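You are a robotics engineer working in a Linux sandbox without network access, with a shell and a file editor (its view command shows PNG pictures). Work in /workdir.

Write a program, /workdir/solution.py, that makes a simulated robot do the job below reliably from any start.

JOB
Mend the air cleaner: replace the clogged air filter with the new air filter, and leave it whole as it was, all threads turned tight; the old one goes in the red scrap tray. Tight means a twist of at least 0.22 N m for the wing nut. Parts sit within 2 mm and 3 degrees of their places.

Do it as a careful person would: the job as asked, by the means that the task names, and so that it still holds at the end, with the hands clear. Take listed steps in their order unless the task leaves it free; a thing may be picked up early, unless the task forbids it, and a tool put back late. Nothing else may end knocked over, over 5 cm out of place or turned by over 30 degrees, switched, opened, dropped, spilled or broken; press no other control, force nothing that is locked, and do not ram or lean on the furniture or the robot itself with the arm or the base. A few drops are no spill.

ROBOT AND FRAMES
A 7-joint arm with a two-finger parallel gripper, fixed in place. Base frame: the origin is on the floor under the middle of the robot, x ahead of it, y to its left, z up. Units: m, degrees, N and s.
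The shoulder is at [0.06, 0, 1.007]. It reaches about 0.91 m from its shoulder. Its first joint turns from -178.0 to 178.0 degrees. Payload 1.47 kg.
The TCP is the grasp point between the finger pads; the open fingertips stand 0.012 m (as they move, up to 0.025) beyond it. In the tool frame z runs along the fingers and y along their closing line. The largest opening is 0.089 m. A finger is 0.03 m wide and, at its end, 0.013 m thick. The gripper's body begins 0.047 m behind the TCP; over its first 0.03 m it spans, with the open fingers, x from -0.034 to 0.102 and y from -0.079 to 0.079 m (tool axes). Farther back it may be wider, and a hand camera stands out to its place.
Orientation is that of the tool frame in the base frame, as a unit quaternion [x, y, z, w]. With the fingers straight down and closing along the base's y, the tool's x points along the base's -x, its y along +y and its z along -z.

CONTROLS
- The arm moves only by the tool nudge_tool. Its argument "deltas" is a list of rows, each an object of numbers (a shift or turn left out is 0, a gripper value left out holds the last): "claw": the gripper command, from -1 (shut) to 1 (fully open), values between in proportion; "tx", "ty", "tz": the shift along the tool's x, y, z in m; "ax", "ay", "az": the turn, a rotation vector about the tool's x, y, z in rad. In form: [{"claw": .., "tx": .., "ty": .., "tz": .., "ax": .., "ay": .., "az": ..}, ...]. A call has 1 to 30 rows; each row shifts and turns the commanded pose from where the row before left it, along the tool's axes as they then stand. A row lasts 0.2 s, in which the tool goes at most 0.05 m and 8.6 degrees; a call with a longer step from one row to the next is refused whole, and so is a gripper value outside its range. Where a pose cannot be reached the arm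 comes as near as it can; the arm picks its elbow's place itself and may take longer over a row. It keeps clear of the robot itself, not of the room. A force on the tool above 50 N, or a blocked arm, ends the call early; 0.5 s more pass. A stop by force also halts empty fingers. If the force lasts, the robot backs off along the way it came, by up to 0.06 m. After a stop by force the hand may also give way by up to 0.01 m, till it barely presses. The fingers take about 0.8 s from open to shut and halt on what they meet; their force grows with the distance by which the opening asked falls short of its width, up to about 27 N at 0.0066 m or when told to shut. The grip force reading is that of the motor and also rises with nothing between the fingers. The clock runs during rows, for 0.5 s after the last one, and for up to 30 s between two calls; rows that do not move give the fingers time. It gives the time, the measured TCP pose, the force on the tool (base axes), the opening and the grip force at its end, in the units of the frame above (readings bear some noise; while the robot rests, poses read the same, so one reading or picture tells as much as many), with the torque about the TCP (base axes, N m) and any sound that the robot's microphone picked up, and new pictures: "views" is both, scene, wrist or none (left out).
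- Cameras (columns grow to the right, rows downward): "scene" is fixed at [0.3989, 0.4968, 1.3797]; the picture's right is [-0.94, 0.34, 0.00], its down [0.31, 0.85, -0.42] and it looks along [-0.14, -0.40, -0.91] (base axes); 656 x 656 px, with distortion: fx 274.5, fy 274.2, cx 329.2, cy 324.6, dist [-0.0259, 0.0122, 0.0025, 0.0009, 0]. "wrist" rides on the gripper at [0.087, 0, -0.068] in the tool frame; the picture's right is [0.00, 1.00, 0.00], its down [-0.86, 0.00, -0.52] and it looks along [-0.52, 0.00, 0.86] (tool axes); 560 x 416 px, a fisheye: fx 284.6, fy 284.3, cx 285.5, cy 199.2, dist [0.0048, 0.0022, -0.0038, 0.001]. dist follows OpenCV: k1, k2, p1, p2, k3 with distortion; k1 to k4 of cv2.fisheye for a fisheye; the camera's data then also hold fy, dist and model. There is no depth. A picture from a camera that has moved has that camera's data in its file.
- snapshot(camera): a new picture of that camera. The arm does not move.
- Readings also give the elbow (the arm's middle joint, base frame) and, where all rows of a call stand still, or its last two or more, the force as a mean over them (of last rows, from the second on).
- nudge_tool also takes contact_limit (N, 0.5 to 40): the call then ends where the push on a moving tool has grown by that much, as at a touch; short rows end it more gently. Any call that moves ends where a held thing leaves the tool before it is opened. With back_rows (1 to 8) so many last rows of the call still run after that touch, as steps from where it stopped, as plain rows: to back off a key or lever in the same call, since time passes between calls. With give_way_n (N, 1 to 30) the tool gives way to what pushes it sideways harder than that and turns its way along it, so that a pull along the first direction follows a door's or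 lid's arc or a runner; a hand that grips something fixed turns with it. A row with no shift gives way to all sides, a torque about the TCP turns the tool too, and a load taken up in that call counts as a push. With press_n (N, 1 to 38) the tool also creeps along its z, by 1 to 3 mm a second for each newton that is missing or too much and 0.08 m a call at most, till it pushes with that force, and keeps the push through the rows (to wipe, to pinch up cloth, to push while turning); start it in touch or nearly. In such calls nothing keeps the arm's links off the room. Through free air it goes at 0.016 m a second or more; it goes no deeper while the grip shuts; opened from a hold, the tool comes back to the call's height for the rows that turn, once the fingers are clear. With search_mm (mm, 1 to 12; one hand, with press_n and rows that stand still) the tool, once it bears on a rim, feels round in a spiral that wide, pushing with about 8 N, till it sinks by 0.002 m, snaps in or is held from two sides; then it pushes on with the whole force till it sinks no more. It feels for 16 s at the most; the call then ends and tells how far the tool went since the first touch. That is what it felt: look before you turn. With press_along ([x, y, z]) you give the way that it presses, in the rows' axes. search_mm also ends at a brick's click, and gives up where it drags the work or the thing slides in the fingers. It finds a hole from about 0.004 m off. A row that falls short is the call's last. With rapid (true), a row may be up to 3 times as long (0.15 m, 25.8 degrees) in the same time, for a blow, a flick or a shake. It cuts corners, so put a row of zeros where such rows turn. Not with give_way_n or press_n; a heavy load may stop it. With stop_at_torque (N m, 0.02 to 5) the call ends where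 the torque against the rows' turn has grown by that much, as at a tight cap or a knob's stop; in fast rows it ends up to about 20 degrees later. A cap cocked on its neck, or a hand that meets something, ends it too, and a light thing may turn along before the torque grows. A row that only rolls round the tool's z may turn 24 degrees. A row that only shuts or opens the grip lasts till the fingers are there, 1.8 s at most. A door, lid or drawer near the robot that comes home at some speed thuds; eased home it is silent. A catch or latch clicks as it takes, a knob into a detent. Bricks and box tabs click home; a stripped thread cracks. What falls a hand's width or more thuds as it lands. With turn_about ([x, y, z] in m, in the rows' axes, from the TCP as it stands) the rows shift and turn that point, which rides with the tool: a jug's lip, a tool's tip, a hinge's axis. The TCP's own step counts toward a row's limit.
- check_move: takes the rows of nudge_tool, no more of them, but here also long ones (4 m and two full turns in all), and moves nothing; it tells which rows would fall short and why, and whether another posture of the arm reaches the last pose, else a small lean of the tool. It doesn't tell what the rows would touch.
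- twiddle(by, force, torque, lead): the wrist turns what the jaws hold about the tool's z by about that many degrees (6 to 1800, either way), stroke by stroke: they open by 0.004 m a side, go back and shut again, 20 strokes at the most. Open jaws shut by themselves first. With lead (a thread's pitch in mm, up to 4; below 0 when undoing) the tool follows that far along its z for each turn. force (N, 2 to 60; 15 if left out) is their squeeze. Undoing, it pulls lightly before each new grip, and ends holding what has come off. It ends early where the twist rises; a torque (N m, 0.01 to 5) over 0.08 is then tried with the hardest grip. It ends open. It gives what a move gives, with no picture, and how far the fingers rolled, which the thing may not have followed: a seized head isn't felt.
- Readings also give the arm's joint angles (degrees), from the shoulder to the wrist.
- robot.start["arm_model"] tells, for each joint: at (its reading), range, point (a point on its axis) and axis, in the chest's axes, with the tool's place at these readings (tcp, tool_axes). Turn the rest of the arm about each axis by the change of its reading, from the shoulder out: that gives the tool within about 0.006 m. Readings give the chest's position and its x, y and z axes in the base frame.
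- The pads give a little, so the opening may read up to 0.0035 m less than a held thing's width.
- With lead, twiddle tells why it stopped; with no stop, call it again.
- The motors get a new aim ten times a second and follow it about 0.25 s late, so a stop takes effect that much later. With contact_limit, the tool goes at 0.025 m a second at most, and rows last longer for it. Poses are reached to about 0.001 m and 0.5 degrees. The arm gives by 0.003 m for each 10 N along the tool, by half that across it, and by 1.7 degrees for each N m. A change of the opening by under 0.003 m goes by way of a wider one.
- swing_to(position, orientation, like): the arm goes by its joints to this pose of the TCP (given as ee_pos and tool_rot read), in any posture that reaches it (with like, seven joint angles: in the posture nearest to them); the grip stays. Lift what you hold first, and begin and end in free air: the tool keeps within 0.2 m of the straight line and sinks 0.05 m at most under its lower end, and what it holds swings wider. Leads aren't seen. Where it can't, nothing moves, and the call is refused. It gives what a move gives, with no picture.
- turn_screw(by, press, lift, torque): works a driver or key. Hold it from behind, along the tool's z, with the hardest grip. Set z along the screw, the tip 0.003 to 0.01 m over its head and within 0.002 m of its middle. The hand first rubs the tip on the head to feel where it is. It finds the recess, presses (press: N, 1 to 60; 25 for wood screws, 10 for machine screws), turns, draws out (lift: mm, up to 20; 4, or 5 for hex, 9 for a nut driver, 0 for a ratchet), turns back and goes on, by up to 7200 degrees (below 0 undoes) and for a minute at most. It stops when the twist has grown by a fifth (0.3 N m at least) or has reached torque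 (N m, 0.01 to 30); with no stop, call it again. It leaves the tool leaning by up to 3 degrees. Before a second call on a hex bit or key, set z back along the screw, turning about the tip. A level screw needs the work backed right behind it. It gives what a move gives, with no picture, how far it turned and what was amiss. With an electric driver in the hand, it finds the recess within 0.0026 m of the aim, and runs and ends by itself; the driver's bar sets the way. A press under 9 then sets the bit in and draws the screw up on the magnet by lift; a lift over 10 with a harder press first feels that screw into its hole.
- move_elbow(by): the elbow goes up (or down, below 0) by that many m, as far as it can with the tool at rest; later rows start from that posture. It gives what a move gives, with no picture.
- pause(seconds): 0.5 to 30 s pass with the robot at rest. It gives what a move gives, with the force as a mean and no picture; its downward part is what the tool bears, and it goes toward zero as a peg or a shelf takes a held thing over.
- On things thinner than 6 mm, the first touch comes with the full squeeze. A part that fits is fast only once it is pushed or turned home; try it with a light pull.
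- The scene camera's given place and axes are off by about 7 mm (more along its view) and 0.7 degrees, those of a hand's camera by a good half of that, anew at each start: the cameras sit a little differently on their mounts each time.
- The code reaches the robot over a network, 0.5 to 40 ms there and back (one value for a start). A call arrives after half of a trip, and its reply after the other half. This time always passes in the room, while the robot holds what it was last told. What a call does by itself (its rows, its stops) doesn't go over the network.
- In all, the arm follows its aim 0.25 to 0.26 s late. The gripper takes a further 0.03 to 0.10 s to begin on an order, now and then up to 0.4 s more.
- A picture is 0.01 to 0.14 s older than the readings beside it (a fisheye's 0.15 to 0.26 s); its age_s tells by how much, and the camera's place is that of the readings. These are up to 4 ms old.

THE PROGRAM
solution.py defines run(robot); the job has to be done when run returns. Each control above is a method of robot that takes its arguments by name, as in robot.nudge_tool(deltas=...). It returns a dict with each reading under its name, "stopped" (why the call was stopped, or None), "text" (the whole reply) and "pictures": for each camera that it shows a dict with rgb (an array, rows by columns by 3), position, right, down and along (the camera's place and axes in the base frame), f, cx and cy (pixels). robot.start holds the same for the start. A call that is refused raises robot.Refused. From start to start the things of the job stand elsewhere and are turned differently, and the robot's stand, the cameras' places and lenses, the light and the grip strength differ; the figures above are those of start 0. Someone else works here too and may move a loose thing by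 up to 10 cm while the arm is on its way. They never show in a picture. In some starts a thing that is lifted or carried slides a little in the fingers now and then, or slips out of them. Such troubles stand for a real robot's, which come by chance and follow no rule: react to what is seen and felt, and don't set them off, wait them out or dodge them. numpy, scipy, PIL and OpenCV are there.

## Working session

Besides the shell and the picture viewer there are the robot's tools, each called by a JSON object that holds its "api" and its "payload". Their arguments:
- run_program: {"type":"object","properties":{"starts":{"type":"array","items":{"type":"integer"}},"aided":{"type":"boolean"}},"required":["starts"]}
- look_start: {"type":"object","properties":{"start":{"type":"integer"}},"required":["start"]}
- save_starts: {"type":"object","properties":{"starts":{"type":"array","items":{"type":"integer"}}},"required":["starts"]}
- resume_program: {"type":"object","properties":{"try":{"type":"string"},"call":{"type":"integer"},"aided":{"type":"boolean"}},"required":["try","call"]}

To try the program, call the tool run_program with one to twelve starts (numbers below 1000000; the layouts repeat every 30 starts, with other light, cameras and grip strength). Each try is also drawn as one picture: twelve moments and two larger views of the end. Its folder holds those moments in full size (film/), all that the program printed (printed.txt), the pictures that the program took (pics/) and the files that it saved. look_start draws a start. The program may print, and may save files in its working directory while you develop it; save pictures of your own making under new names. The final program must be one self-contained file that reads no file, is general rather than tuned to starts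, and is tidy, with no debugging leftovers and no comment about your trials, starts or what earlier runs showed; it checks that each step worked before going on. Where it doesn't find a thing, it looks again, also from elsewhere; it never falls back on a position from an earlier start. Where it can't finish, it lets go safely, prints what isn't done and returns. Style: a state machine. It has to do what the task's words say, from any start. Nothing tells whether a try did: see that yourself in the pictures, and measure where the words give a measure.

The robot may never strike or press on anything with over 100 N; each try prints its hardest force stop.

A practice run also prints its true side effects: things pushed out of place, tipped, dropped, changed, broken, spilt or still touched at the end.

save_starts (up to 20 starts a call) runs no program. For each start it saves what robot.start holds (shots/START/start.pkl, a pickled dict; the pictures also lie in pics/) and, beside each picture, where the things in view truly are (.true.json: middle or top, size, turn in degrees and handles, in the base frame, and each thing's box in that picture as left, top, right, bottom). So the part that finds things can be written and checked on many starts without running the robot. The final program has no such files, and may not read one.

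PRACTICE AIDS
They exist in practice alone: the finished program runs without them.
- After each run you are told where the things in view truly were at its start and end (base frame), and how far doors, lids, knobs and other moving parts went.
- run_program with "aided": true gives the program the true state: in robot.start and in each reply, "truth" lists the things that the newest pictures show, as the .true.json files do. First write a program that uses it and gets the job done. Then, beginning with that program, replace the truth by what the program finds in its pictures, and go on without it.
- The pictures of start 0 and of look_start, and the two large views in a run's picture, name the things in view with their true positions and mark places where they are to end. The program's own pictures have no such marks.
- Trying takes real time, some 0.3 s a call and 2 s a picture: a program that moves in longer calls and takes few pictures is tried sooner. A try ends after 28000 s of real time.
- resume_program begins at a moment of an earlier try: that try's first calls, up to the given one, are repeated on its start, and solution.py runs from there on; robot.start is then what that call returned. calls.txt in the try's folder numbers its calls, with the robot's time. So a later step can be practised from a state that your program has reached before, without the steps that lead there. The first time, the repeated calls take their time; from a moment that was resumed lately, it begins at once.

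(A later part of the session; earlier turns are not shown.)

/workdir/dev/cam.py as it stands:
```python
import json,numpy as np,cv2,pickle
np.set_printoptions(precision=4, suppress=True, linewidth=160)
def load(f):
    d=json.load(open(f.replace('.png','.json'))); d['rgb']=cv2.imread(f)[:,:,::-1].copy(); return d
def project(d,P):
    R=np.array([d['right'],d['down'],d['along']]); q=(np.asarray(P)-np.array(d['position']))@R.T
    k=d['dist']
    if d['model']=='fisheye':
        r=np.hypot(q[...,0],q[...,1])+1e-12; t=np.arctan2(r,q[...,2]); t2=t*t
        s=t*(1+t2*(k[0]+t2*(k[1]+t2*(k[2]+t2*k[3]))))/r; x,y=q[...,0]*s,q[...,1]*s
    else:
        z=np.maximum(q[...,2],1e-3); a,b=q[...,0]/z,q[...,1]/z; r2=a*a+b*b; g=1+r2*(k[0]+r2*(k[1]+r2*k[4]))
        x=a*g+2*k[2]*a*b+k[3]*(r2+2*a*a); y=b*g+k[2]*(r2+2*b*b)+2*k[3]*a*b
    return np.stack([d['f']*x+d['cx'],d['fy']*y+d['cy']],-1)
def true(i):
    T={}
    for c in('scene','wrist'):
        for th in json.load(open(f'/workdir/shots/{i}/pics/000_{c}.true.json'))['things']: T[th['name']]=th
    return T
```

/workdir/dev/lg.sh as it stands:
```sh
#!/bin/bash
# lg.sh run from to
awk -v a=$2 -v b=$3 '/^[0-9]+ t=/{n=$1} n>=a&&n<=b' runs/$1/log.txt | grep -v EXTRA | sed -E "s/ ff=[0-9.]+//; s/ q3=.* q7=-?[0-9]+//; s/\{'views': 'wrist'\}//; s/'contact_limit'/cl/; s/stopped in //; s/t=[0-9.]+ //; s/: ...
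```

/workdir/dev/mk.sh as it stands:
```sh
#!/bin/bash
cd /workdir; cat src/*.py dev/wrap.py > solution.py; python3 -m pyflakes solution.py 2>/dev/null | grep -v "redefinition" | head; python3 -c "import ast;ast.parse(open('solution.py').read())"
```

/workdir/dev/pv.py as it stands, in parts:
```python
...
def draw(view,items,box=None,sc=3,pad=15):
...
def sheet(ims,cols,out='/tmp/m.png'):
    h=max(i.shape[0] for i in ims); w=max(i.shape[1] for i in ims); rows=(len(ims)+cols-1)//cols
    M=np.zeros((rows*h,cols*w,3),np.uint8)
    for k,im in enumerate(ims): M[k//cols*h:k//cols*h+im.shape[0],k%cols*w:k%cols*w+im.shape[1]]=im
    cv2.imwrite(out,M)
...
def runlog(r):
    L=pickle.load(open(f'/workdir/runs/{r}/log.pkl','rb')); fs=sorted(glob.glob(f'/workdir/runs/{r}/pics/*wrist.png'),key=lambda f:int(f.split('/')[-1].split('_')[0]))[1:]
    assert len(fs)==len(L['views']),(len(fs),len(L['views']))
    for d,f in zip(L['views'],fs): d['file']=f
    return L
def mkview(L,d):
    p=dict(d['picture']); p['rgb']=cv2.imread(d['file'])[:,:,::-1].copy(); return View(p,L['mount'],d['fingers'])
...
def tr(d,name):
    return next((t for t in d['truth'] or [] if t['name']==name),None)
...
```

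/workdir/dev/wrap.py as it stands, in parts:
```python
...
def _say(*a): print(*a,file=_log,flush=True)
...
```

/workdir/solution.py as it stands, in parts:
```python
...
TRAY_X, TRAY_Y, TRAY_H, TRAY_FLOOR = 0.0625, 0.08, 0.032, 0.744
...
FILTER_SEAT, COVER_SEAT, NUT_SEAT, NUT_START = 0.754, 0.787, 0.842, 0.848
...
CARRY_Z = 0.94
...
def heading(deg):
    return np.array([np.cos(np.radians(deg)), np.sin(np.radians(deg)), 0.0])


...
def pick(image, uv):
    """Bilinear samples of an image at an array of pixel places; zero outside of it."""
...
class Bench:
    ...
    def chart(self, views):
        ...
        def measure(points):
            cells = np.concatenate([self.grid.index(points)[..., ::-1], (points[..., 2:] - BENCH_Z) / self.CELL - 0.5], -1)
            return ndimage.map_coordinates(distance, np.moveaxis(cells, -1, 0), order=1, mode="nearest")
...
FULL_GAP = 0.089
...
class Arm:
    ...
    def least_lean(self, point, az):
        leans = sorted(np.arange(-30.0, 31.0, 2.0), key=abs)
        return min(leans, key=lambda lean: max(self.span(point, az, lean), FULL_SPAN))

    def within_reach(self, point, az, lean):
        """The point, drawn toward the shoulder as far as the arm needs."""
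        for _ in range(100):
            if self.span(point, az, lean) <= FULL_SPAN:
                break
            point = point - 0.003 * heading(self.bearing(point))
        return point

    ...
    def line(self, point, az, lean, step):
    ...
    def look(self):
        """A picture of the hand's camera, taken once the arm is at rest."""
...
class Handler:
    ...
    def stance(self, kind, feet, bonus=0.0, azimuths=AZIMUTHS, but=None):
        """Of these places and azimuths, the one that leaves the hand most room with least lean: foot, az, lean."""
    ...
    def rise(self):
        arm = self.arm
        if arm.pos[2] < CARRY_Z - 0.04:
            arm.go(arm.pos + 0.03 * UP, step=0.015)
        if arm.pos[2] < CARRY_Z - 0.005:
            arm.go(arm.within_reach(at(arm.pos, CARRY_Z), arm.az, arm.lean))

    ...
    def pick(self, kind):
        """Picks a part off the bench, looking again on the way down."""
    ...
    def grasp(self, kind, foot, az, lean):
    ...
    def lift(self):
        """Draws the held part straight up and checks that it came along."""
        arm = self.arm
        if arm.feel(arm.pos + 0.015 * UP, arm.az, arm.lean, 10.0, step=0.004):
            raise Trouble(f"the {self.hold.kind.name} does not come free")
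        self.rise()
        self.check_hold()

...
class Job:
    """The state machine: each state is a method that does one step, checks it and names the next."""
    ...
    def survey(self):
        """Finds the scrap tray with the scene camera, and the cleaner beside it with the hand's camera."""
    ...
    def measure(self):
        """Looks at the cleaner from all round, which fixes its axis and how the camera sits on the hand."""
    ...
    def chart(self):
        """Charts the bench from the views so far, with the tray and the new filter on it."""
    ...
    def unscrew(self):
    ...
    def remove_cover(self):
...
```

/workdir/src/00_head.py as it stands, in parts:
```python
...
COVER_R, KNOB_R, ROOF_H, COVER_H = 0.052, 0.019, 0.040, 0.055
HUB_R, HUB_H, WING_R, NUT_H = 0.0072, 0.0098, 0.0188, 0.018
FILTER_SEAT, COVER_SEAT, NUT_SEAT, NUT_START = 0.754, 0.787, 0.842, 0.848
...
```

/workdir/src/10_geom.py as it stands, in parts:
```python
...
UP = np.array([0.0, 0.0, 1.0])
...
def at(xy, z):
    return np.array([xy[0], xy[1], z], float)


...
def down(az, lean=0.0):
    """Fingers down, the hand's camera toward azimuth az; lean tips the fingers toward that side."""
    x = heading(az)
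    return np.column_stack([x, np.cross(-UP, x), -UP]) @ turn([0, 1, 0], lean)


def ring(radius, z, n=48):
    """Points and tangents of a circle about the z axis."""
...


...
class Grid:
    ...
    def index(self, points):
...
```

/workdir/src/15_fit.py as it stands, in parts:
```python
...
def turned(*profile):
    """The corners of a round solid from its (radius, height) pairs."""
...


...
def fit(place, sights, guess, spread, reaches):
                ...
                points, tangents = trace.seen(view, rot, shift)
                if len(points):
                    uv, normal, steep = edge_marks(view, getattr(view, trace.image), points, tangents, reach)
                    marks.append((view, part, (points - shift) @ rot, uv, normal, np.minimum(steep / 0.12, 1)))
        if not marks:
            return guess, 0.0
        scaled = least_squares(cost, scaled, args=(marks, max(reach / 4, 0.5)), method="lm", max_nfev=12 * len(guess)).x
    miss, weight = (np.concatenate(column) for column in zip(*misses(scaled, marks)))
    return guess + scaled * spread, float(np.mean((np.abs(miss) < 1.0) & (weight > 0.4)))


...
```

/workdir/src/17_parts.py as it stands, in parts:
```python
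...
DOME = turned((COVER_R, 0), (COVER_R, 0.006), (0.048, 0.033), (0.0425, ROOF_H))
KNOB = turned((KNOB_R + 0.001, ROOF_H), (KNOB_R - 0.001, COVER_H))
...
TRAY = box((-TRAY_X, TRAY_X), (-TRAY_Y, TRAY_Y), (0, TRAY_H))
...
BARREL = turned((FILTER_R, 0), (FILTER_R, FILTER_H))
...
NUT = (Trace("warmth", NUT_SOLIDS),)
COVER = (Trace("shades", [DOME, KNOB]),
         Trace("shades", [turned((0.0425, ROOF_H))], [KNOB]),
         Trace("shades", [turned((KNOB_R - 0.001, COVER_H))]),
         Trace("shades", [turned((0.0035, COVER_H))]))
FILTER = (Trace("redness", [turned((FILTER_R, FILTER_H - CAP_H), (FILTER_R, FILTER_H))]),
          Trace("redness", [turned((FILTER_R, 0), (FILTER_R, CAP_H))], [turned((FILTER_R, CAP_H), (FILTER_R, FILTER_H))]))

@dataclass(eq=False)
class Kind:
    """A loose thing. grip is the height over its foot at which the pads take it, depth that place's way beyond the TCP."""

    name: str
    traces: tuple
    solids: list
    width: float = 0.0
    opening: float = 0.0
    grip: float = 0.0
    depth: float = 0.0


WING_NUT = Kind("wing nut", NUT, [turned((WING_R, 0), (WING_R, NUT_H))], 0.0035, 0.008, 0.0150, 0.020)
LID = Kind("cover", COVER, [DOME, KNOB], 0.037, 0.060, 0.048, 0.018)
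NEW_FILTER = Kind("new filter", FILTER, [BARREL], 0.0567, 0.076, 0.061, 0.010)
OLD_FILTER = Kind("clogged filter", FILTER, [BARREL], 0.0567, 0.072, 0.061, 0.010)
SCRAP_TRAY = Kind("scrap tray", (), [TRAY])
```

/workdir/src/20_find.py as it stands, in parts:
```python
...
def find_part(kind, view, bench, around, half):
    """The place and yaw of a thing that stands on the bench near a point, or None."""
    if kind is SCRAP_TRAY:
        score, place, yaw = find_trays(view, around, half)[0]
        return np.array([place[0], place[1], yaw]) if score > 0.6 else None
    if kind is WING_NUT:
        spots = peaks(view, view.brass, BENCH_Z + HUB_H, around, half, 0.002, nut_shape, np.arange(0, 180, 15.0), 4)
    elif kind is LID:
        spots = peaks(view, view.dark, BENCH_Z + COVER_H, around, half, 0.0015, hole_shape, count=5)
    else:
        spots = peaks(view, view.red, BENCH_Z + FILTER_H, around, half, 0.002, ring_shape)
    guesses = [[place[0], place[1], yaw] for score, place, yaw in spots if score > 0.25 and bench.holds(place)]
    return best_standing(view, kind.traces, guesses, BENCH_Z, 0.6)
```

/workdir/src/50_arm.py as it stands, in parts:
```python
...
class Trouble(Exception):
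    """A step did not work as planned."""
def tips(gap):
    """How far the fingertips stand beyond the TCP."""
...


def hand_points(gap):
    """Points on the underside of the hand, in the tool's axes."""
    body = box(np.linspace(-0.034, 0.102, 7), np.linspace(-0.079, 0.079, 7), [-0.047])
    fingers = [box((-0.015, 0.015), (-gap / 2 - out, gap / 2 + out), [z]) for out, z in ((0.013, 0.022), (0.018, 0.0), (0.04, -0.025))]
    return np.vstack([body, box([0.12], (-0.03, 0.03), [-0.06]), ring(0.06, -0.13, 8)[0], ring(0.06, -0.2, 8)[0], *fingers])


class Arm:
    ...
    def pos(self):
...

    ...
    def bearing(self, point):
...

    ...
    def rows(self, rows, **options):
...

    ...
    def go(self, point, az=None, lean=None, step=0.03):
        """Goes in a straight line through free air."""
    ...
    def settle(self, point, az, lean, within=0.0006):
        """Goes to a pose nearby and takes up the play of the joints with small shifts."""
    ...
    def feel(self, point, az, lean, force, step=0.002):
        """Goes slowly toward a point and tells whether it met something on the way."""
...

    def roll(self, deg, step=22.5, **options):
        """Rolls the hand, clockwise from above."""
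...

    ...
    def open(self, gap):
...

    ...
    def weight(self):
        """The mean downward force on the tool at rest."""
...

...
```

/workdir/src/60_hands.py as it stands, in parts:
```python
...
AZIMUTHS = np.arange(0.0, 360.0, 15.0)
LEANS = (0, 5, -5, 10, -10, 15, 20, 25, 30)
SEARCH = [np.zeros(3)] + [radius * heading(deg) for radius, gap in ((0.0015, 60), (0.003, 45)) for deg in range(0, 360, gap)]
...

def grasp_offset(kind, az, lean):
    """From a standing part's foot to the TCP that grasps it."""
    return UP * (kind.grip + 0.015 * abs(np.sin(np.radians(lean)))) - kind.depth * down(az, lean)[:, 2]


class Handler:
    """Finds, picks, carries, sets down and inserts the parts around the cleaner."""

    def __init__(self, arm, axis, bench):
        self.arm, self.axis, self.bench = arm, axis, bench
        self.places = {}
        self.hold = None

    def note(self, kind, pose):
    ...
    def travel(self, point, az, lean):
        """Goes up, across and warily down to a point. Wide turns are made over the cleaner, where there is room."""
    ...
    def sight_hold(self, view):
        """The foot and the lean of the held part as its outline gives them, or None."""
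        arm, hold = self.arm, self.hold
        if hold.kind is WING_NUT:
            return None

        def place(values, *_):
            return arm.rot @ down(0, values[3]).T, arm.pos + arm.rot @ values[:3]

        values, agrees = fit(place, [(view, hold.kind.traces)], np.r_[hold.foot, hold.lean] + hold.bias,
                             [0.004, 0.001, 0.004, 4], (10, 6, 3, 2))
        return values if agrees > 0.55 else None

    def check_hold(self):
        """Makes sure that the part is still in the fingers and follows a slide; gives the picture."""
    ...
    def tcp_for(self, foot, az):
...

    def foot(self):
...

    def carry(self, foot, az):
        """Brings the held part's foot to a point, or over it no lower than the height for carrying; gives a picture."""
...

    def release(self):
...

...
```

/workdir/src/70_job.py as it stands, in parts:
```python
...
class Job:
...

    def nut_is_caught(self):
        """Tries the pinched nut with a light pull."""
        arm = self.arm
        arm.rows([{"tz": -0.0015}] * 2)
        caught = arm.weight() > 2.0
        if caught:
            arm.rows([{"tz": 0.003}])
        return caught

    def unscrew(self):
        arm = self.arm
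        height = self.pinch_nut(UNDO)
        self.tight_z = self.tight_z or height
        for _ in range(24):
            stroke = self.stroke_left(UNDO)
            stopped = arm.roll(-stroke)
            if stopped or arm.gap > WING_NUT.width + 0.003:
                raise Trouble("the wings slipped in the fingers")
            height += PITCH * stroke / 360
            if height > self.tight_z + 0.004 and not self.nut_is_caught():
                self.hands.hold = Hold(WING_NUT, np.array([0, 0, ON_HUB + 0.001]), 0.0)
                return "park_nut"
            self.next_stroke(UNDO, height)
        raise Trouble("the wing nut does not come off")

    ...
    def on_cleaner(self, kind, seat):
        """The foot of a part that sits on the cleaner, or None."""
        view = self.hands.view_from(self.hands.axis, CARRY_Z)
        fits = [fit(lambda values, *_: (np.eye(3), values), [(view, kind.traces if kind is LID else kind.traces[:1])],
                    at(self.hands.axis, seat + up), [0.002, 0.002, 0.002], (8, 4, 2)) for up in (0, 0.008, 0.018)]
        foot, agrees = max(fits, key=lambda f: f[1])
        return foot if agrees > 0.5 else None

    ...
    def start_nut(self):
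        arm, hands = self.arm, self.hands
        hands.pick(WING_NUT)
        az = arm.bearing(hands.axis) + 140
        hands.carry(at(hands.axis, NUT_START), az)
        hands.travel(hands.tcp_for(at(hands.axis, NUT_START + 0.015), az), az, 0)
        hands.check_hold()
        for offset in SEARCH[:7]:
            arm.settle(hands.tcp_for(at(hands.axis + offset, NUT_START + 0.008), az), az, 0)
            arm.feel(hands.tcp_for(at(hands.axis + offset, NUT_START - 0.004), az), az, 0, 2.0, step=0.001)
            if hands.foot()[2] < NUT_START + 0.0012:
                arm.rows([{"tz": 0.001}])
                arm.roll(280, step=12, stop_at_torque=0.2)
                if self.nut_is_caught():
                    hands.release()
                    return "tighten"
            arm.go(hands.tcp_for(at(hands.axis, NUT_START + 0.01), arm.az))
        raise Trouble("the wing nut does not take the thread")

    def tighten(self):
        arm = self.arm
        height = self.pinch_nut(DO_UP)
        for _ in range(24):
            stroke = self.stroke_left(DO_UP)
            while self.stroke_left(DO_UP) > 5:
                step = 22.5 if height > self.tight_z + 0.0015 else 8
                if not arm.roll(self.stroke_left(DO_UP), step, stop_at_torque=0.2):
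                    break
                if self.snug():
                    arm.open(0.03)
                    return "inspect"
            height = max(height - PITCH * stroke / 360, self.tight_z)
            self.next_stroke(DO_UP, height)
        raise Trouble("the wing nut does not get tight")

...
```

```bash
cd /workdir; cat > dev/ed.py <<'E'
def sub(f,a,b,n=1):
    f='/workdir/src/'+f if '/' not in f else f
    s=open(f).read(); assert a in s,(f,a); open(f,'w').write(s.replace(a,b,n))
def cut(f,a,b,new):
    f='/workdir/src/'+f if '/' not in f else f
    s=open(f).read(); i=s.index(a); j=s.index(b,i) if b else len(s); open(f,'w').write(s[:i]+new+s[j:])
E
python3 - <<'E'
exec(open('/workdir/dev/ed.py').read())
sub('15_fit.py','float(np.mean((np.abs(miss) < 1.0) & (weight > 0.4)))','float(np.sum((np.abs(miss) < 1.0) & (weight > 0.4)) / max(len(miss), 30))')
cut('17_parts.py','@dataclass',None,'''@dataclass(eq=False)
class Kind:
    """A loose thing: least is the share of its outline that must agree, floor the fingertips' height over its foot."""

    name: str
    traces: tuple
    solids: list
    least: float = 0.0
    width: float = 0.0
    opening: float = 0.0
    floor: float = 0.0


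WING_NUT = Kind("wing nut", NUT, [turned((WING_R, 0), (WING_R, NUT_H))], 0.65, 0.0035, 0.008, HUB_H + 0.0007)
LID = Kind("cover", COVER, [DOME, KNOB], 0.45, 0.037, 0.060, ROOF_H + 0.0015)
NEW_FILTER = Kind("new filter", FILTER, [BARREL], 0.55, 0.0567, 0.076, 0.042)
OLD_FILTER = Kind("clogged filter", FILTER, [BARREL], 0.45, 0.0567, 0.072, 0.042)
SCRAP_TRAY = Kind("scrap tray", (), [TRAY])
''')
sub('20_find.py','BENCH_Z, 0.6)','BENCH_Z, kind.least)')
sub('50_arm.py','ring(0.06, -0.2, 8)[0], *fingers])','ring(0.06, -0.2, 8)[0],\n                      ring(0.06, -0.26, 8)[0], *fingers])')
cut('60_hands.py','def grasp_offset','class Handler','''def grasp_offset(kind, az, lean):
    """From a standing part's foot to the TCP that grasps it. A leaning pad takes it near the pad's low corner."""
    slope = np.sin(np.radians(lean))
    aside = np.clip(0.03 * slope, -0.009, 0.009)
    return UP * (kind.floor + (0.015 - abs(aside)) * abs(slope)) - down(az, lean) @ [-aside, 0, tips(kind.width)]


''')
sub('60_hands.py','LEANS = (0, 5, -5, 10, -10, 15, 20, 25, 30)','LEANS = (0, 5, -5, 10, -10, 15, 20, 25, 30, 35, 40, 45, 50)')
sub('60_hands.py','return values if agrees > 0.55 else None','return values if agrees > hold.kind.least else None')
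cut('70_job.py','    def nut_is_caught','    def unscrew','''    def nut_is_caught(self):
        """Tries the pinched nut with a light pull."""
        arm, start = self.arm, self.arm.pos[2]
        for pulls in range(1, 7):
            arm.rows([{"tz": -0.0015}])
            if arm.weight() > 3.0:
                arm.rows([{"tz": 0.0015 * pulls}])
                return True
            if arm.pos[2] > start + 0.003:
                break
        return False

''')
cut('70_job.py','        az = arm.bearing(hands.axis) + 140','    def tighten','''        az = arm.bearing(hands.axis) + 140
        hands.carry(at(hands.axis, NUT_START), az)
        hands.travel(hands.tcp_for(at(hands.axis, NUT_START + 0.015), az), az, 0)
        for offset in SEARCH[:7]:
            hands.check_hold()
            arm.settle(hands.tcp_for(at(hands.axis + offset, NUT_START + 0.009), az), az, 0)
            if not arm.feel(hands.tcp_for(at(hands.axis + offset, NUT_START - 0.004), az), az, 0, 2.0, step=0.001):
                raise Trouble("the wing nut did not meet the stud")
            arm.rows([{"tz": 0.001}])
            arm.roll(280, step=12, stop_at_torque=0.2)
            if self.nut_is_caught():
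                hands.release()
                return "tighten"
            arm.go(arm.pos + 0.008 * UP)
        raise Trouble("the wing nut does not take the thread")

''')
sub('70_job.py','return foot if agrees > 0.5 else None','return foot if agrees > kind.least else None')
E
dev/mk.sh; grep -A2 "on_cleaner/view_from/look" runs/014_start3*/log.txt | grep -c . ; grep -h "fit .*on_cleaner" runs/014_start3*/log.txt | cut -c1-80
```

```text
31
   fit remove_cover/on_cleaner [0.2511, 0.5059, 0.7887] 0.71
   fit remove_cover/on_cleaner [0.2511, 0.506, 0.789] 0.73
   fit remove_cover/on_cleaner [0.2511, 0.5061, 0.7895] 0.72
   fit scrap_old/on_cleaner [0.2506, 0.5042, 0.7518] 0.98
   fit scrap_old/on_cleaner [0.2506, 0.5046, 0.7526] 0.98
   fit scrap_old/on_cleaner [0.2511, 0.5064, 0.7616] 0.45
   fit remove_cover/on_cleaner [0.2312, 0.6152, 0.7884] 0.7
   fit remove_cover/on_cleaner [0.2312, 0.6154, 0.7889] 0.68
   fit remove_cover/on_cleaner [0.231, 0.6159, 0.7902] 0.59
   fit scrap_old/on_cleaner [0.2305, 0.6141, 0.7523] 1.0
   fit scrap_old/on_cleaner [0.2306, 0.6143, 0.7528] 1.0
   fit scrap_old/on_cleaner [0.2306, 0.6147, 0.7538] 1.0
   fit remove_cover/on_cleaner [0.7045, 0.1667, 0.7882] 0.68
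   fit remove_cover/on_cleaner [0.7048, 0.1669, 0.7889] 0.6
   fit remove_cover/on_cleaner [0.707, 0.1689, 0.7945] 0.37
   fit scrap_old/on_cleaner [0.7027, 0.166, 0.7523] 1.0
   fit scrap_old/on_cleaner [0.7033, 0.1661, 0.7535] 0.96
   fit scrap_old/on_cleaner [0.7057, 0.1676, 0.7638] 0.38
   fit remove_cover/on_cleaner [0.6156, -0.2306, 0.7891] 0.65
   fit remove_cover/on_cleaner [0.6159, -0.2307, 0.7898] 0.66
   fit remove_cover/on_cleaner [0.6163, -0.2307, 0.7906] 0.58
   fit scrap_old/on_cleaner [0.6149, -0.23, 0.7524] 1.0
   fit scrap_old/on_cleaner [0.6152, -0.2302, 0.7533] 0.97
   fit scrap_old/on_cleaner [0.6169, -0.2307, 0.7608] 0.42
```

{"api": "run_program", "payload": {"starts": [30,31,33,34,35,36,37,38], "aided": true}}

```text
start 30: the program ran to its end; ended at 637 s after 381 calls; force stops 0; side effects: none; picture: runs/015_start30/film.png
truly, at the start (base frame, m): new air filter middle [0.506, 0.442, 0.775], turned -76.0 degrees; air cleaner cover middle [0.585, 0.23, 0.814], turned -90.0 degrees; wing nut middle [0.585, 0.23, 0.851], turned -90.0 degrees; scrap top [0.591, 0.022, 0.744], turned -82.0 degrees
truly, at the end (base frame, m): air cleaner cover middle [0.586, 0.23, 0.814], turned -95.0 degrees; wing nut middle [0.585, 0.23, 0.851], turned -70.0 degrees; clogged air filter middle [0.591, 0.021, 0.779], turned -90.0 degrees; scrap top [0.591, 0.022, 0.744], turned -82.0 degrees; air cleaner leaflet middle [0.793, 0.235, 0.873], turned -90.0 degrees; red scrap tray middle [0.591, 0.022, 0.756], turned -82.0 degrees; short socket wrench middle [0.65, 0.62, 0.807], turned 0.0 degrees; oil plunger middle [0.52, 0.594, 0.756], turned -90.0 degrees; rotor screw middle [0.52, 0.632, 0.755], turned -90.0 degrees
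The air cleaner is mended.

start 31: the program ran to its end; ended at 683 s after 403 calls; force stops 0; side effects: none; picture: runs/015_start31/film.png
truly, at the start (base frame, m): new air filter middle [0.625, 0.278, 0.775], turned 180.0 degrees; air cleaner cover middle [0.527, 0.414, 0.814], turned 135.0 degrees; wing nut middle [0.527, 0.414, 0.851], turned 135.0 degrees; scrap top [0.399, 0.542, 0.744], turned 122.0 degrees; red scrap tray middle [0.399, 0.542, 0.756], turned 122.0 degrees
truly, at the end (base frame, m): air cleaner cover middle [0.526, 0.414, 0.814], turned 135.0 degrees; wing nut middle [0.527, 0.414, 0.851], turned -52.0 degrees; clogged air filter middle [0.4, 0.54, 0.779], turned 135.0 degrees; scrap top [0.399, 0.542, 0.744], turned 122.0 degrees; air cleaner leaflet middle [0.404, 0.22, 0.873], turned 139.0 degrees; red scrap tray middle [0.399, 0.542, 0.756], turned 122.0 degrees; short socket wrench middle [0.757, 0.092, 0.807], turned -135.0 degrees
The air cleaner is mended.

start 33: the program ran to its end; ended at 550 s after 307 calls; force stops 1, the hardest at 50 N; side effects: none; picture: runs/015_start33/film.png
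truly, at the start (base frame, m): new air filter middle [0.373, 0.597, 0.775], turned 151.0 degrees; air cleaner cover middle [0.23, 0.615, 0.814], turned 180.0 degrees; wing nut middle [0.23, 0.615, 0.851], turned 180.0 degrees; scrap top [0.03, 0.621, 0.744], turned 168.0 degrees; air cleaner leaflet middle [0.23, 0.374, 0.873], turned 180.0 degrees; red scrap tray middle [0.03, 0.621, 0.756], turned 168.0 degrees
truly, at the end (base frame, m): new air filter middle [0.034, 0.615, 0.779], turned -164.0 degrees; air cleaner cover middle [0.402, 0.695, 0.768], turned 179.0 degrees; wing nut middle [0.45, 0.544, 0.749], turned 180.0 degrees; clogged air filter middle [0.128, 0.592, 0.781], turned 132.0 degrees; red scrap tray middle [0.03, 0.621, 0.756], turned 168.0 degrees; air cleaner leaflet middle [0.23, 0.374, 0.873], turned 180.0 degrees
scrap_old: stopped in row 4: the force on the tool passed its limit at 50 N (the readings are from after the stop); the commanded pose is now the measured one
scrap_old: stopped in row 8: the held thing left the tool; the commanded pose is now the measured one
fit_filter: the new filter is not in sight
fit_filter: the new filter is not in sight
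fit_filter: the new filter is not in sight
fit_filter: the new filter is not in sight
Not done: stopped at the step 'fit_filter'.

start 34: the program ran to its end; ended at 674 s after 384 calls; force stops 0; side effects: none; picture: runs/015_start34/film.png
truly, at the start (base frame, m): new air filter middle [0.193, 0.538, 0.775], turned -105.0 degrees; air cleaner cover middle [0.322, 0.435, 0.814], turned -45.0 degrees; wing nut middle [0.322, 0.435, 0.851], turned -45.0 degrees; scrap top [0.437, 0.285, 0.744], turned -43.0 degrees; red scrap tray middle [0.437, 0.285, 0.756], turned -43.0 degrees
truly, at the end (base frame, m): air cleaner cover middle [0.322, 0.434, 0.814], turned -45.0 degrees; wing nut middle [0.322, 0.435, 0.851], turned 145.0 degrees; clogged air filter middle [0.433, 0.289, 0.779], turned -45.0 degrees; scrap top [0.437, 0.285, 0.744], turned -43.0 degrees; air cleaner leaflet middle [0.423, 0.61, 0.873], turned -47.0 degrees; red scrap tray middle [0.437, 0.285, 0.756], turned -43.0 degrees; short socket wrench middle [0.092, 0.757, 0.807], turned 45.0 degrees; oil plunger middle [0.019, 0.646, 0.756], turned -45.0 degrees; rotor screw middle [-0.008, 0.673, 0.755], turned -45.0 degrees
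The air cleaner is mended.

start 35: the program ran to its end; ended at 750 s after 440 calls; force stops 0; side effects: none; picture: runs/015_start35/film.png
truly, at the start (base frame, m): new air filter middle [0.645, 0.305, 0.775], turned 160.0 degrees; air cleaner cover middle [0.527, 0.414, 0.814], turned 135.0 degrees; wing nut middle [0.527, 0.414, 0.851], turned 135.0 degrees; scrap top [0.422, 0.554, 0.744], turned 148.0 degrees; air cleaner leaflet middle [0.357, 0.244, 0.873], turned 135.0 degrees
truly, at the end (base frame, m): air cleaner cover middle [0.526, 0.413, 0.814], turned 137.0 degrees; wing nut middle [0.527, 0.414, 0.851], turned -48.0 degrees; clogged air filter middle [0.419, 0.551, 0.779], turned 135.0 degrees; scrap top [0.422, 0.554, 0.744], turned 148.0 degrees; red scrap tray middle [0.422, 0.554, 0.756], turned 148.0 degrees; air cleaner leaflet middle [0.357, 0.244, 0.873], turned 135.0 degrees
fit_cover: stopped in row 9: the held thing left the tool; the commanded pose is now the measured one
fit_cover: stopped in row 2: the held thing left the tool; the commanded pose is now the measured one
The air cleaner is mended.

start 36: the program ran to its end; ended at 659 s after 387 calls; force stops 0; side effects: none; picture: runs/015_start36/film.png
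truly, at the start (base frame, m): new air filter middle [0.769, 0.02, 0.775], turned 178.0 degrees; air cleaner cover middle [0.704, 0.166, 0.814], turned 135.0 degrees; wing nut middle [0.704, 0.166, 0.851], turned 135.0 degrees; scrap top [0.583, 0.284, 0.744], turned 122.0 degrees; air cleaner leaflet middle [0.562, -0.017, 0.873], turned 135.0 degrees
truly, at the end (base frame, m): air cleaner cover middle [0.703, 0.166, 0.814], turned 141.0 degrees; wing nut middle [0.704, 0.166, 0.851], turned -79.0 degrees; clogged air filter middle [0.579, 0.279, 0.779], turned 135.0 degrees; air cleaner leaflet middle [0.562, -0.017, 0.873], turned 135.0 degrees; red scrap tray middle [0.583, 0.284, 0.756], turned 122.0 degrees; oil plunger middle [1.007, -0.045, 0.756], turned 135.0 degrees
remove_cover: stopped in row 22: the held thing left the tool; the commanded pose is now the measured one
The air cleaner is mended.

start 37: the program ran to its end; ended at 986 s after 573 calls; force stops 0; side effects: none; picture: runs/015_start37/film.png
truly, at the start (base frame, m): new air filter middle [0.687, -0.44, 0.775], turned 115.0 degrees; air cleaner cover middle [0.615, -0.28, 0.814], turned 90.0 degrees; wing nut middle [0.615, -0.28, 0.851], turned 90.0 degrees; scrap top [0.607, -0.099, 0.744], turned 100.0 degrees; air cleaner leaflet middle [0.395, -0.394, 0.873], turned 88.0 degrees; red scrap tray middle [0.607, -0.099, 0.756], turned 100.0 degrees
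truly, at the end (base frame, m): air cleaner cover middle [0.615, -0.28, 0.814], turned 90.0 degrees; wing nut middle [0.615, -0.28, 0.851], turned -173.0 degrees; clogged air filter middle [0.61, -0.089, 0.779], turned 90.0 degrees; scrap top [0.607, -0.099, 0.744], turned 100.0 degrees; red scrap tray middle [0.607, -0.099, 0.756], turned 100.0 degrees; air cleaner leaflet middle [0.395, -0.394, 0.873], turned 88.0 degrees; short socket wrench middle [0.55, -0.67, 0.807], turned 180.0 degrees; oil plunger middle [0.68, -0.644, 0.756], turned 90.0 degrees; rotor screw middle [0.68, -0.682, 0.755], turned 90.0 degrees
start_nut: the wing nut does not take the thread
The air cleaner is mended.

start 38: the program ran to its end; ended at 621 s after 371 calls; force stops 0; side effects: none; picture: runs/015_start38/film.png
truly, at the start (base frame, m): new air filter middle [0.115, -0.68, 0.775], turned 25.0 degrees; air cleaner cover middle [0.272, -0.598, 0.814], turned 45.0 degrees; wing nut middle [0.272, -0.598, 0.851], turned 45.0 degrees; scrap top [0.401, -0.449, 0.744], turned 61.0 degrees; air cleaner leaflet middle [0.111, -0.429, 0.873], turned 46.0 degrees
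truly, at the end (base frame, m): air cleaner cover middle [0.273, -0.597, 0.814], turned 44.0 degrees; wing nut middle [0.272, -0.598, 0.851], turned -164.0 degrees; clogged air filter middle [0.404, -0.449, 0.779], turned 45.0 degrees; air cleaner leaflet middle [0.111, -0.429, 0.873], turned 46.0 degrees; red scrap tray middle [0.401, -0.449, 0.756], turned 61.0 degrees; short socket wrench middle [-0.049, -0.827, 0.807], turned 135.0 degrees; oil plunger middle [0.061, -0.901, 0.756], turned 45.0 degrees; rotor screw middle [0.034, -0.928, 0.755], turned 45.0 degrees
The air cleaner is mended.
```

```bash
cd /workdir; f=runs/015_start33/log.txt; n=$(grep -m1 "passed its limit" $f | cut -d' ' -f1); dev/lg.sh 015_start33 $((n-4)) $((n+22)) 135 | grep -v "^   fit" | sed -E 's/ yaw [-0-9.]+//'; for s in 30 31 33 34 35 36 37 38; do echo -n "$s: "; python3 - $s <<'E'
import sys,re
last={}; out=[]
for l in open(f'/workdir/runs/015_start{sys.argv[1]}/log.txt'):
    m=re.match(r'(\d+) t=(\S+) (\S+)',l)
    if m:
        n,t,st=m.groups()
        if 'grasp/shut' in l or 'regrip/shut' in l: last={}; t0=float(t)
        if 'left the tool' in l: out.append(f'SLIP {n} {st} +{float(t)-t0:.0f}s')
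    m=re.match(r'   HELD (.*) \[(\S+) (\S+) (\S+)\] yaw \S+ tilt (\d+)',l)
    if m:
        k=m[1].split()[0 if 'filter' in m[1] else -1]; z=float(m[4])
        if k in last and abs(z-last[k])>1.5: out.append(f'slide {k} {z-last[k]:.0f}mm tilt{m[5]} {n} +{float(t)-t0:.0f}s')
        last[k]=z
print('; '.join(out))
E
done
```

```text
173 grasp/shut 3  p=[230.0 615.4 817.8] az=90.1 L=0.2 gap=56.7 F=[0.1 -0.0 0.2]  
174 grasp/look 1  p=[230.0 615.4 817.8] az=90.1 L=0.2 gap=56.7 F=[-0.4 0.2 0.0]  
   HELD clogged air filter [-0.5 0.0 28.8] tilt 0
175 lift/feel 4 {cl: 10.0} p=[229.0 615.1 832.6] az=90.1 L=0.2 gap=56.7 F=[-0.3 -0.5 -0.9]  
176 lift/rise/go 5  p=[230.1 615.5 862.5] az=90.1 L=0.2 gap=5.5 F=[0.5 0.2 0.1]  
177 lift/rise/go 5  p=[230.4 615.4 863.2] az=90.2 L=-0.7 gap=5.5 F=[0.6 3.8 -3.2] STOP row 4
178 open 2  p=[230.4 615.4 863.2] az=90.2 L=-0.7 gap=20.5 F=[0.1 -0.1 -0.2]  
179 rise/go 5  p=[230.6 614.8 895.0] az=90.2 L=-1.2 gap=20.5 F=[0.0 0.1 0.0]  
180 rise/go 4  p=[229.5 615.2 939.7] az=90.2 L=-1.2 gap=20.5 F=[-0.1 -0.3 0.4]  
181 on_cleaner/view_from/travel/go 5  p=[231.1 614.5 938.9] az=75.2 L=0.0 gap=20.5 F=[-0.1 -0.2 0.0]  
182 on_cleaner/view_from/look 1  p=[231.1 614.5 939.0] az=75.2 L=0.1 gap=20.5 F=[0.0 0.1 0.3]  
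   TRUE clogged air filter [230 615 789] tilt 0
183 grasp/travel/feel 17 {cl: 5.0} p=[231.8 614.6 857.9] az=89.8 L=0.0 gap=20.5 F=[0.2 0.1 -0.5]  
184 grasp/open 2  p=[231.7 614.6 858.1] az=89.8 L=0.0 gap=71.4 F=[-0.1 0.0 0.1]  
185 grasp/settle/go 3  p=[230.8 615.1 846.2] az=89.8 L=0.0 gap=71.4 F=[0.2 0.1 -0.2]  
186 grasp/feel 8 {cl: 3.0} p=[230.7 614.5 816.4] az=89.8 L=-0.2 gap=71.4 F=[0.2 -0.6 0.1]  
187 grasp/settle 3  p=[230.7 615.8 817.6] az=89.8 L=0.0 gap=71.4 F=[0.0 -0.1 0.2]  
188 grasp/settle 3  p=[230.7 615.8 817.8] az=89.8 L=0.0 gap=71.4 F=[-0.1 -0.3 -0.3]  
189 grasp/settle 3  p=[230.5 614.6 817.5] az=89.8 L=0.0 gap=71.4 F=[0.1 0.1 -0.1]  
190 grasp/shut 3  p=[230.4 614.6 817.5] az=89.8 L=0.0 gap=56.5 F=[-0.3 -0.2 0.3]  
191 grasp/look 1  p=[230.4 614.6 817.5] az=89.8 L=0.0 gap=56.5 F=[-0.2 -0.0 -0.1]  
192 lift/feel 4 {cl: 10.0} p=[230.7 615.1 832.3] az=89.8 L=0.0 gap=56.5 F=[0.3 -1.0 -0.4]  
193 lift/rise/go 5  p=[230.6 613.7 861.9] az=89.8 L=0.0 gap=56.5 F=[0.0 0.1 0.0]  
194 lift/rise/go 5  p=[230.0 613.9 940.4] az=89.8 L=0.0 gap=56.5 F=[0.1 -0.7 -0.3]  
195 lift/check_hold/look 1  p=[230.1 613.8 940.2] az=89.8 L=0.0 gap=56.5 F=[-0.1 -0.1 -0.5]  
   HELD clogged air filter [0.2 -0.1 28.2] tilt 0
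196 carry/travel/go 9  p=[45.5 611.6 940.4] az=90.6 L=0.1 gap=0.0 F=[-1.3 -0.6 0.6] STOP row 8: the held thing left the tool; the comma
197 open 2  p=[48.5 611.6 940.1] az=90.3 L=0.1 gap=14.8 F=[-0.0 -0.1 0.2]  
198 on_cleaner/view_from/travel/go 9  p=[231.4 615.2 939.2] az=75.0 L=0.1 gap=14.8 F=[0.4 -0.1 -0.2]  
199 on_cleaner/view_from/look 1  p=[231.1 615.2 939.4] az=75.0 L=0.1 gap=14.8 F=[0.2 0.0 0.0]  
   TRUE clogged air filter [128 592 781] tilt 62
30: 
31: slide clogged 4mm tilt1 179 +10s; slide nut 2mm tilt0 271 +16s
33: SLIP 196 scrap_old/carry/travel/go +9s
34: 
35: slide nut 2mm tilt0 122 +20s; slide clogged 3mm tilt1 169 +10s; SLIP 220 fit_cover/insert/carry/travel/go +9s; SLIP 240 fit_cover/pick/lift/rise/go +3s
36: slide nut 2mm tilt0 130 +18s; SLIP 155 remove_cover/park/set_down/travel/feel +16s
37: 
38: slide clogged 11mm tilt2 164 +6s
```

```bash
cd /workdir; cat > /tmp/t16.py <<'E'
exec(open('/workdir/dev/pv.py').read())
L=runlog('015_start33'); ims=[]
for d in L['views']:
    t=tr(d,'clogged air filter')
    if t and t['tilt']>20 and len(ims)<4:
        if not ims: print(t)
        ims.append(draw(mkview(L,d),[],box=(0,0,560,416),sc=1))
sheet(ims,2)
E
python3 /tmp/t16.py; dev/lg.sh 015_start35 219 226 120 | grep -v "^   fit"; grep "start_nut" runs/015_start37/log.txt | grep "start_nut/feel\|start_nut/roll\|weight" | head -14 | sed -E 's/ t=[0-9.]+ start_nut//; s/\{.*\}//; s/ ff=[0-9.]+//; s/ q3.*//'; grep "HELD wing" runs/015_start37/log.txt | tail -14 | cut -c17- | tr '\n' ' '; python3 -c "
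import pickle; L=pickle.load(open('runs/015_start37/log.pkl','rb')); print(L['cleaner'])"
```

```text
{'name': 'clogged air filter', 'centre': [0.128, 0.592, 0.781], 'size': [0.057, 0.057, 0.07], 'yaw': 132.0, 'tilt': 62, 'foot_top_z': [0.73, 0.833]}
219 pick/lift/check_hold/look 1  p=[675.3 166.0 939.9] az=120.0 L=0.1 gap=38.4 F=[-0.2 -0.1 -0.8]  
   HELD air cleaner cover [0.1 -0.3 39.9] yaw 135.0 tilt 0
220 insert/carry/travel/go 12  p=[569.0 345.3 940.8] az=120.3 L=0.2 gap=0.3 F=[-1.7 2.7 -0.4] STOP row 9: the held thing
221 open 2  p=[570.9 341.0 940.0] az=119.8 L=0.1 gap=14.9 F=[0.2 0.0 0.1]  
222 pick/locate/view_from/travel/go 5  p=[527.3 413.9 940.2] az=119.8 L=0.1 gap=14.9 F=[0.0 0.4 0.1]  
223 pick/locate/view_from/travel/go 14  p=[527.3 414.8 940.3] az=30.1 L=-0.2 gap=14.9 F=[-0.1 0.2 -0.0]  
224 pick/locate/view_from/travel/go 5  p=[569.1 345.3 949.9] az=30.1 L=0.1 gap=14.9 F=[-0.2 -0.4 -0.1]  
225 pick/locate/view_from/look 1  p=[569.2 345.3 949.9] az=30.1 L=0.1 gap=14.9 F=[0.4 -0.1 -0.0]  
   TRUE air cleaner cover [631 239 767] yaw 134.0 tilt 0
226 pick/travel/go 7  p=[630.0 237.0 940.7] az=29.8 L=0.1 gap=14.9 F=[0.3 -0.2 0.0]  
267/feel 14  p=[615.1 -279.3 887.4] az=113.2 L=0.0 gap=3.3 F=[0.2 -0.1 0.7] Tz=0.03
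269/roll 25  p=[614.7 -279.4 887.4] az=-167.0 L=-0.4 gap=3.3 F=[-0.1 0.3 2.9] Tz=0.02
271/nut_is_caught/weight pause  p=[614.8 -279.4 888.3] az=-166.6 L=-0.2 gap=3.3 F=[0.1 0.3 -0.2] Tz=0.01
273/nut_is_caught/weight pause  p=[614.6 -279.1 889.5] az=-166.6 L=-0.2 gap=3.3 F=[-0.0 -0.1 -0.0] Tz=-0.02
275/nut_is_caught/weight pause  p=[614.4 -278.4 891.1] az=-166.6 L=-0.2 gap=3.3 F=[0.1 0.1 -0.1] Tz=0.02
281/feel 13  p=[615.4 -278.8 887.5] az=113.3 L=-0.1 gap=3.3 F=[0.1 0.1 1.0] Tz=-0.02
283/roll 25  p=[615.1 -278.9 887.4] az=-167.3 L=-0.1 gap=3.3 F=[-0.2 -0.3 3.7] Tz=-0.03
285/nut_is_caught/weight pause  p=[614.9 -278.8 888.4] az=-166.9 L=-0.1 gap=3.3 F=[0.0 -0.1 -0.0] Tz=-0.01
287/nut_is_caught/weight pause  p=[615.3 -278.9 889.3] az=-166.9 L=-0.1 gap=3.3 F=[0.3 -0.3 -0.3] Tz=0.04
289/nut_is_caught/weight pause  p=[615.1 -278.8 890.4] az=-166.9 L=-0.1 gap=3.3 F=[0.1 0.1 -0.0] Tz=-0.02
291/nut_is_caught/weight pause  p=[615.2 -278.6 891.7] az=-166.9 L=-0.1 gap=3.3 F=[-0.1 0.0 0.1] Tz=0.04
297/feel 14  p=[615.0 -278.2 887.4] az=113.1 L=0.0 gap=3.3 F=[-0.3 -1.1 0.5] Tz=0.02
299/roll 25  p=[615.0 -278.5 887.4] az=-166.7 L=0.2 gap=3.3 F=[0.9 0.2 -0.1] Tz=0.01
301/nut_is_caught/weight pause  p=[614.8 -278.6 887.4] az=-166.6 L=0.3 gap=3.3 F=[0.0 0.1 0.3] Tz=0.01
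 [-5.8 0.0 28.0] yaw 13.0 tilt 10  [-6.7 -0.2 28.5] yaw 13.0 tilt 10  [-6.3 0.2 28.6] yaw 14.0 tilt 10  [-6.0 0.1 28.7] yaw 13.0 tilt 10  [-6.4 0.4 28.1] yaw 13.0 tilt 10  [-6.6 0.1 28.2] yaw 13.0 tilt 10  [-6.4 -0.3 28.5] yaw -165.0 tilt 1  [-6.5 -0.4 28.8] yaw -165.0 tilt 1  [-2.7 0.4 27.8] yaw -166.0 tilt 0  [-2.6 -0.6 28.0] yaw -166.0 tilt 0  [-2.7 -0.2 27.8] yaw -67.0 tilt 0  [-2.6 -0.0 27.7] yaw -67.0 tilt 6  [-3.3 -0.0 27.8] yaw 13.0 tilt 5  [-3.2 -0.8 28.2] yaw 13.0 tilt 5 [ 0.61471062 -0.28031257 90.03848765]
```

View /tmp/m.png

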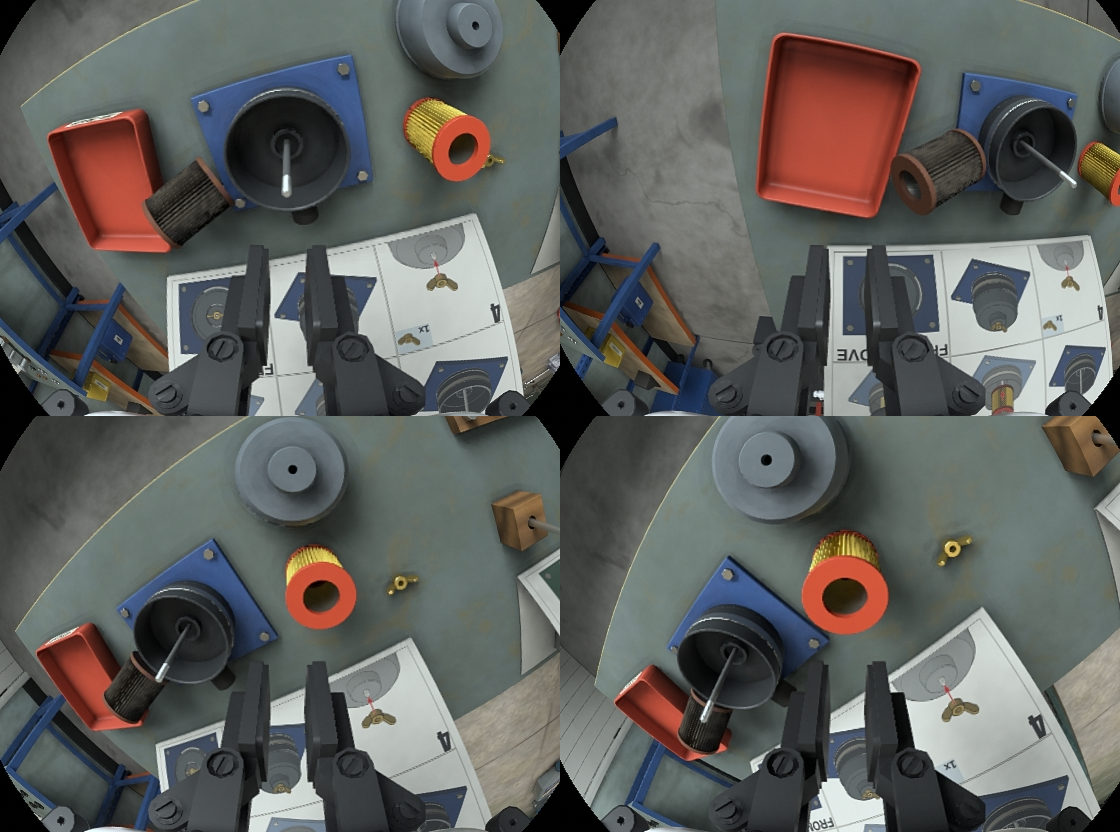

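```bash
cd /workdir; cat > dev/drops.py <<'E'

# ---- data collection: drop every part at an awkward spot
def run(robot):
    job=Job(robot); arm=job.arm
    rng=np.random.default_rng(int(abs(robot.start['pictures']['scene']['position'][0])*1e7)%100000)
    def drop(lo,hi,side,name):
        hands=job.hands; hands.rise(); yaw=job.cleaner[2]
        way=heading(yaw+(0 if side>0 else 180)+rng.uniform(-35,35)); d=rng.uniform(lo,hi); out=rng.random()<.5 or side>0
        az,lean=arm.az,arm.lean
        p=at(hands.tcp_for(hands.axis+way*d,az),CARRY_Z); v=way*(1 if out else -1)
        hands.travel(arm.within_reach(p-v*0.04,az,lean),az,lean)
        rows=arm.line(arm.within_reach(p+v*0.02,az,lean),az,lean,0.021); rows[1]['claw']=2*(arm.gap+0.009)/FULL_GAP-1
        arm.rows(rows+[{}]*3); hands.hold=None; arm.open(0.02)
        _say('DROP',name,round(d*1e3))
        for roll in (-70,0,70):
            point=at(hands.axis+way*d,0.98); az=arm.bearing(point)-roll; lean=arm.least_lean(point,az)
            arm.go(at(arm.pos,0.98)) if arm.pos[2]<.96 else 0
            arm.go(arm.within_reach(point,az,lean),az,lean); arm.look(); _views[-1]['drop']=(name,point,{getattr(k,'name',k):s for k,s in hands.bench.things.items()})
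    def step(f):
        try: f()
        except (Trouble,robot.Refused) as e: print('trouble',str(e)[:50]); job.hands.hold=None; arm.open(min(arm.gap+.02,.088)); job.hands.rise()
    try:
        job.survey(); job.measure(); job.chart(); hands=job.hands
        job.unscrew()
        step(lambda:(hands.lift(),drop(0.0,0.06,rng.choice([-1,1]),'wing nut')))
        step(lambda:job.remove_cover())
        def old():
            _, az, lean = hands.stance(OLD_FILTER, at(hands.places[SCRAP_TRAY], TRAY_FLOOR)[None], but=SCRAP_TRAY)
            hands.grasp(OLD_FILTER, at(hands.axis, FILTER_SEAT), az, lean); hands.lift(); drop(0.03,0.16,1,'clogged air filter')
        step(old)
        step(lambda:(hands.pick(NEW_FILTER),drop(0.005,0.09,-1,'new air filter')))
        step(lambda:(hands.pick(LID),drop(0.005,0.11,-1,'air cleaner cover')))
    except Exception: _say(_tb.format_exc()); print(_tb.format_exc()[-300:])
    finally:
        for v in _views: v['picture']={k:x for k,x in v['picture'].items() if k!='rgb'}
        _pk.dump(dict(views=_views,cleaner=job.cleaner,mount=job.arm.mount,bench=job.hands and (job.hands.bench.like,job.hands.bench.unlike)),open('log.pkl','wb'))
E
cat src/*.py dev/wrap.py dev/drops.py > solution.py
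```

```text
(no output)
```

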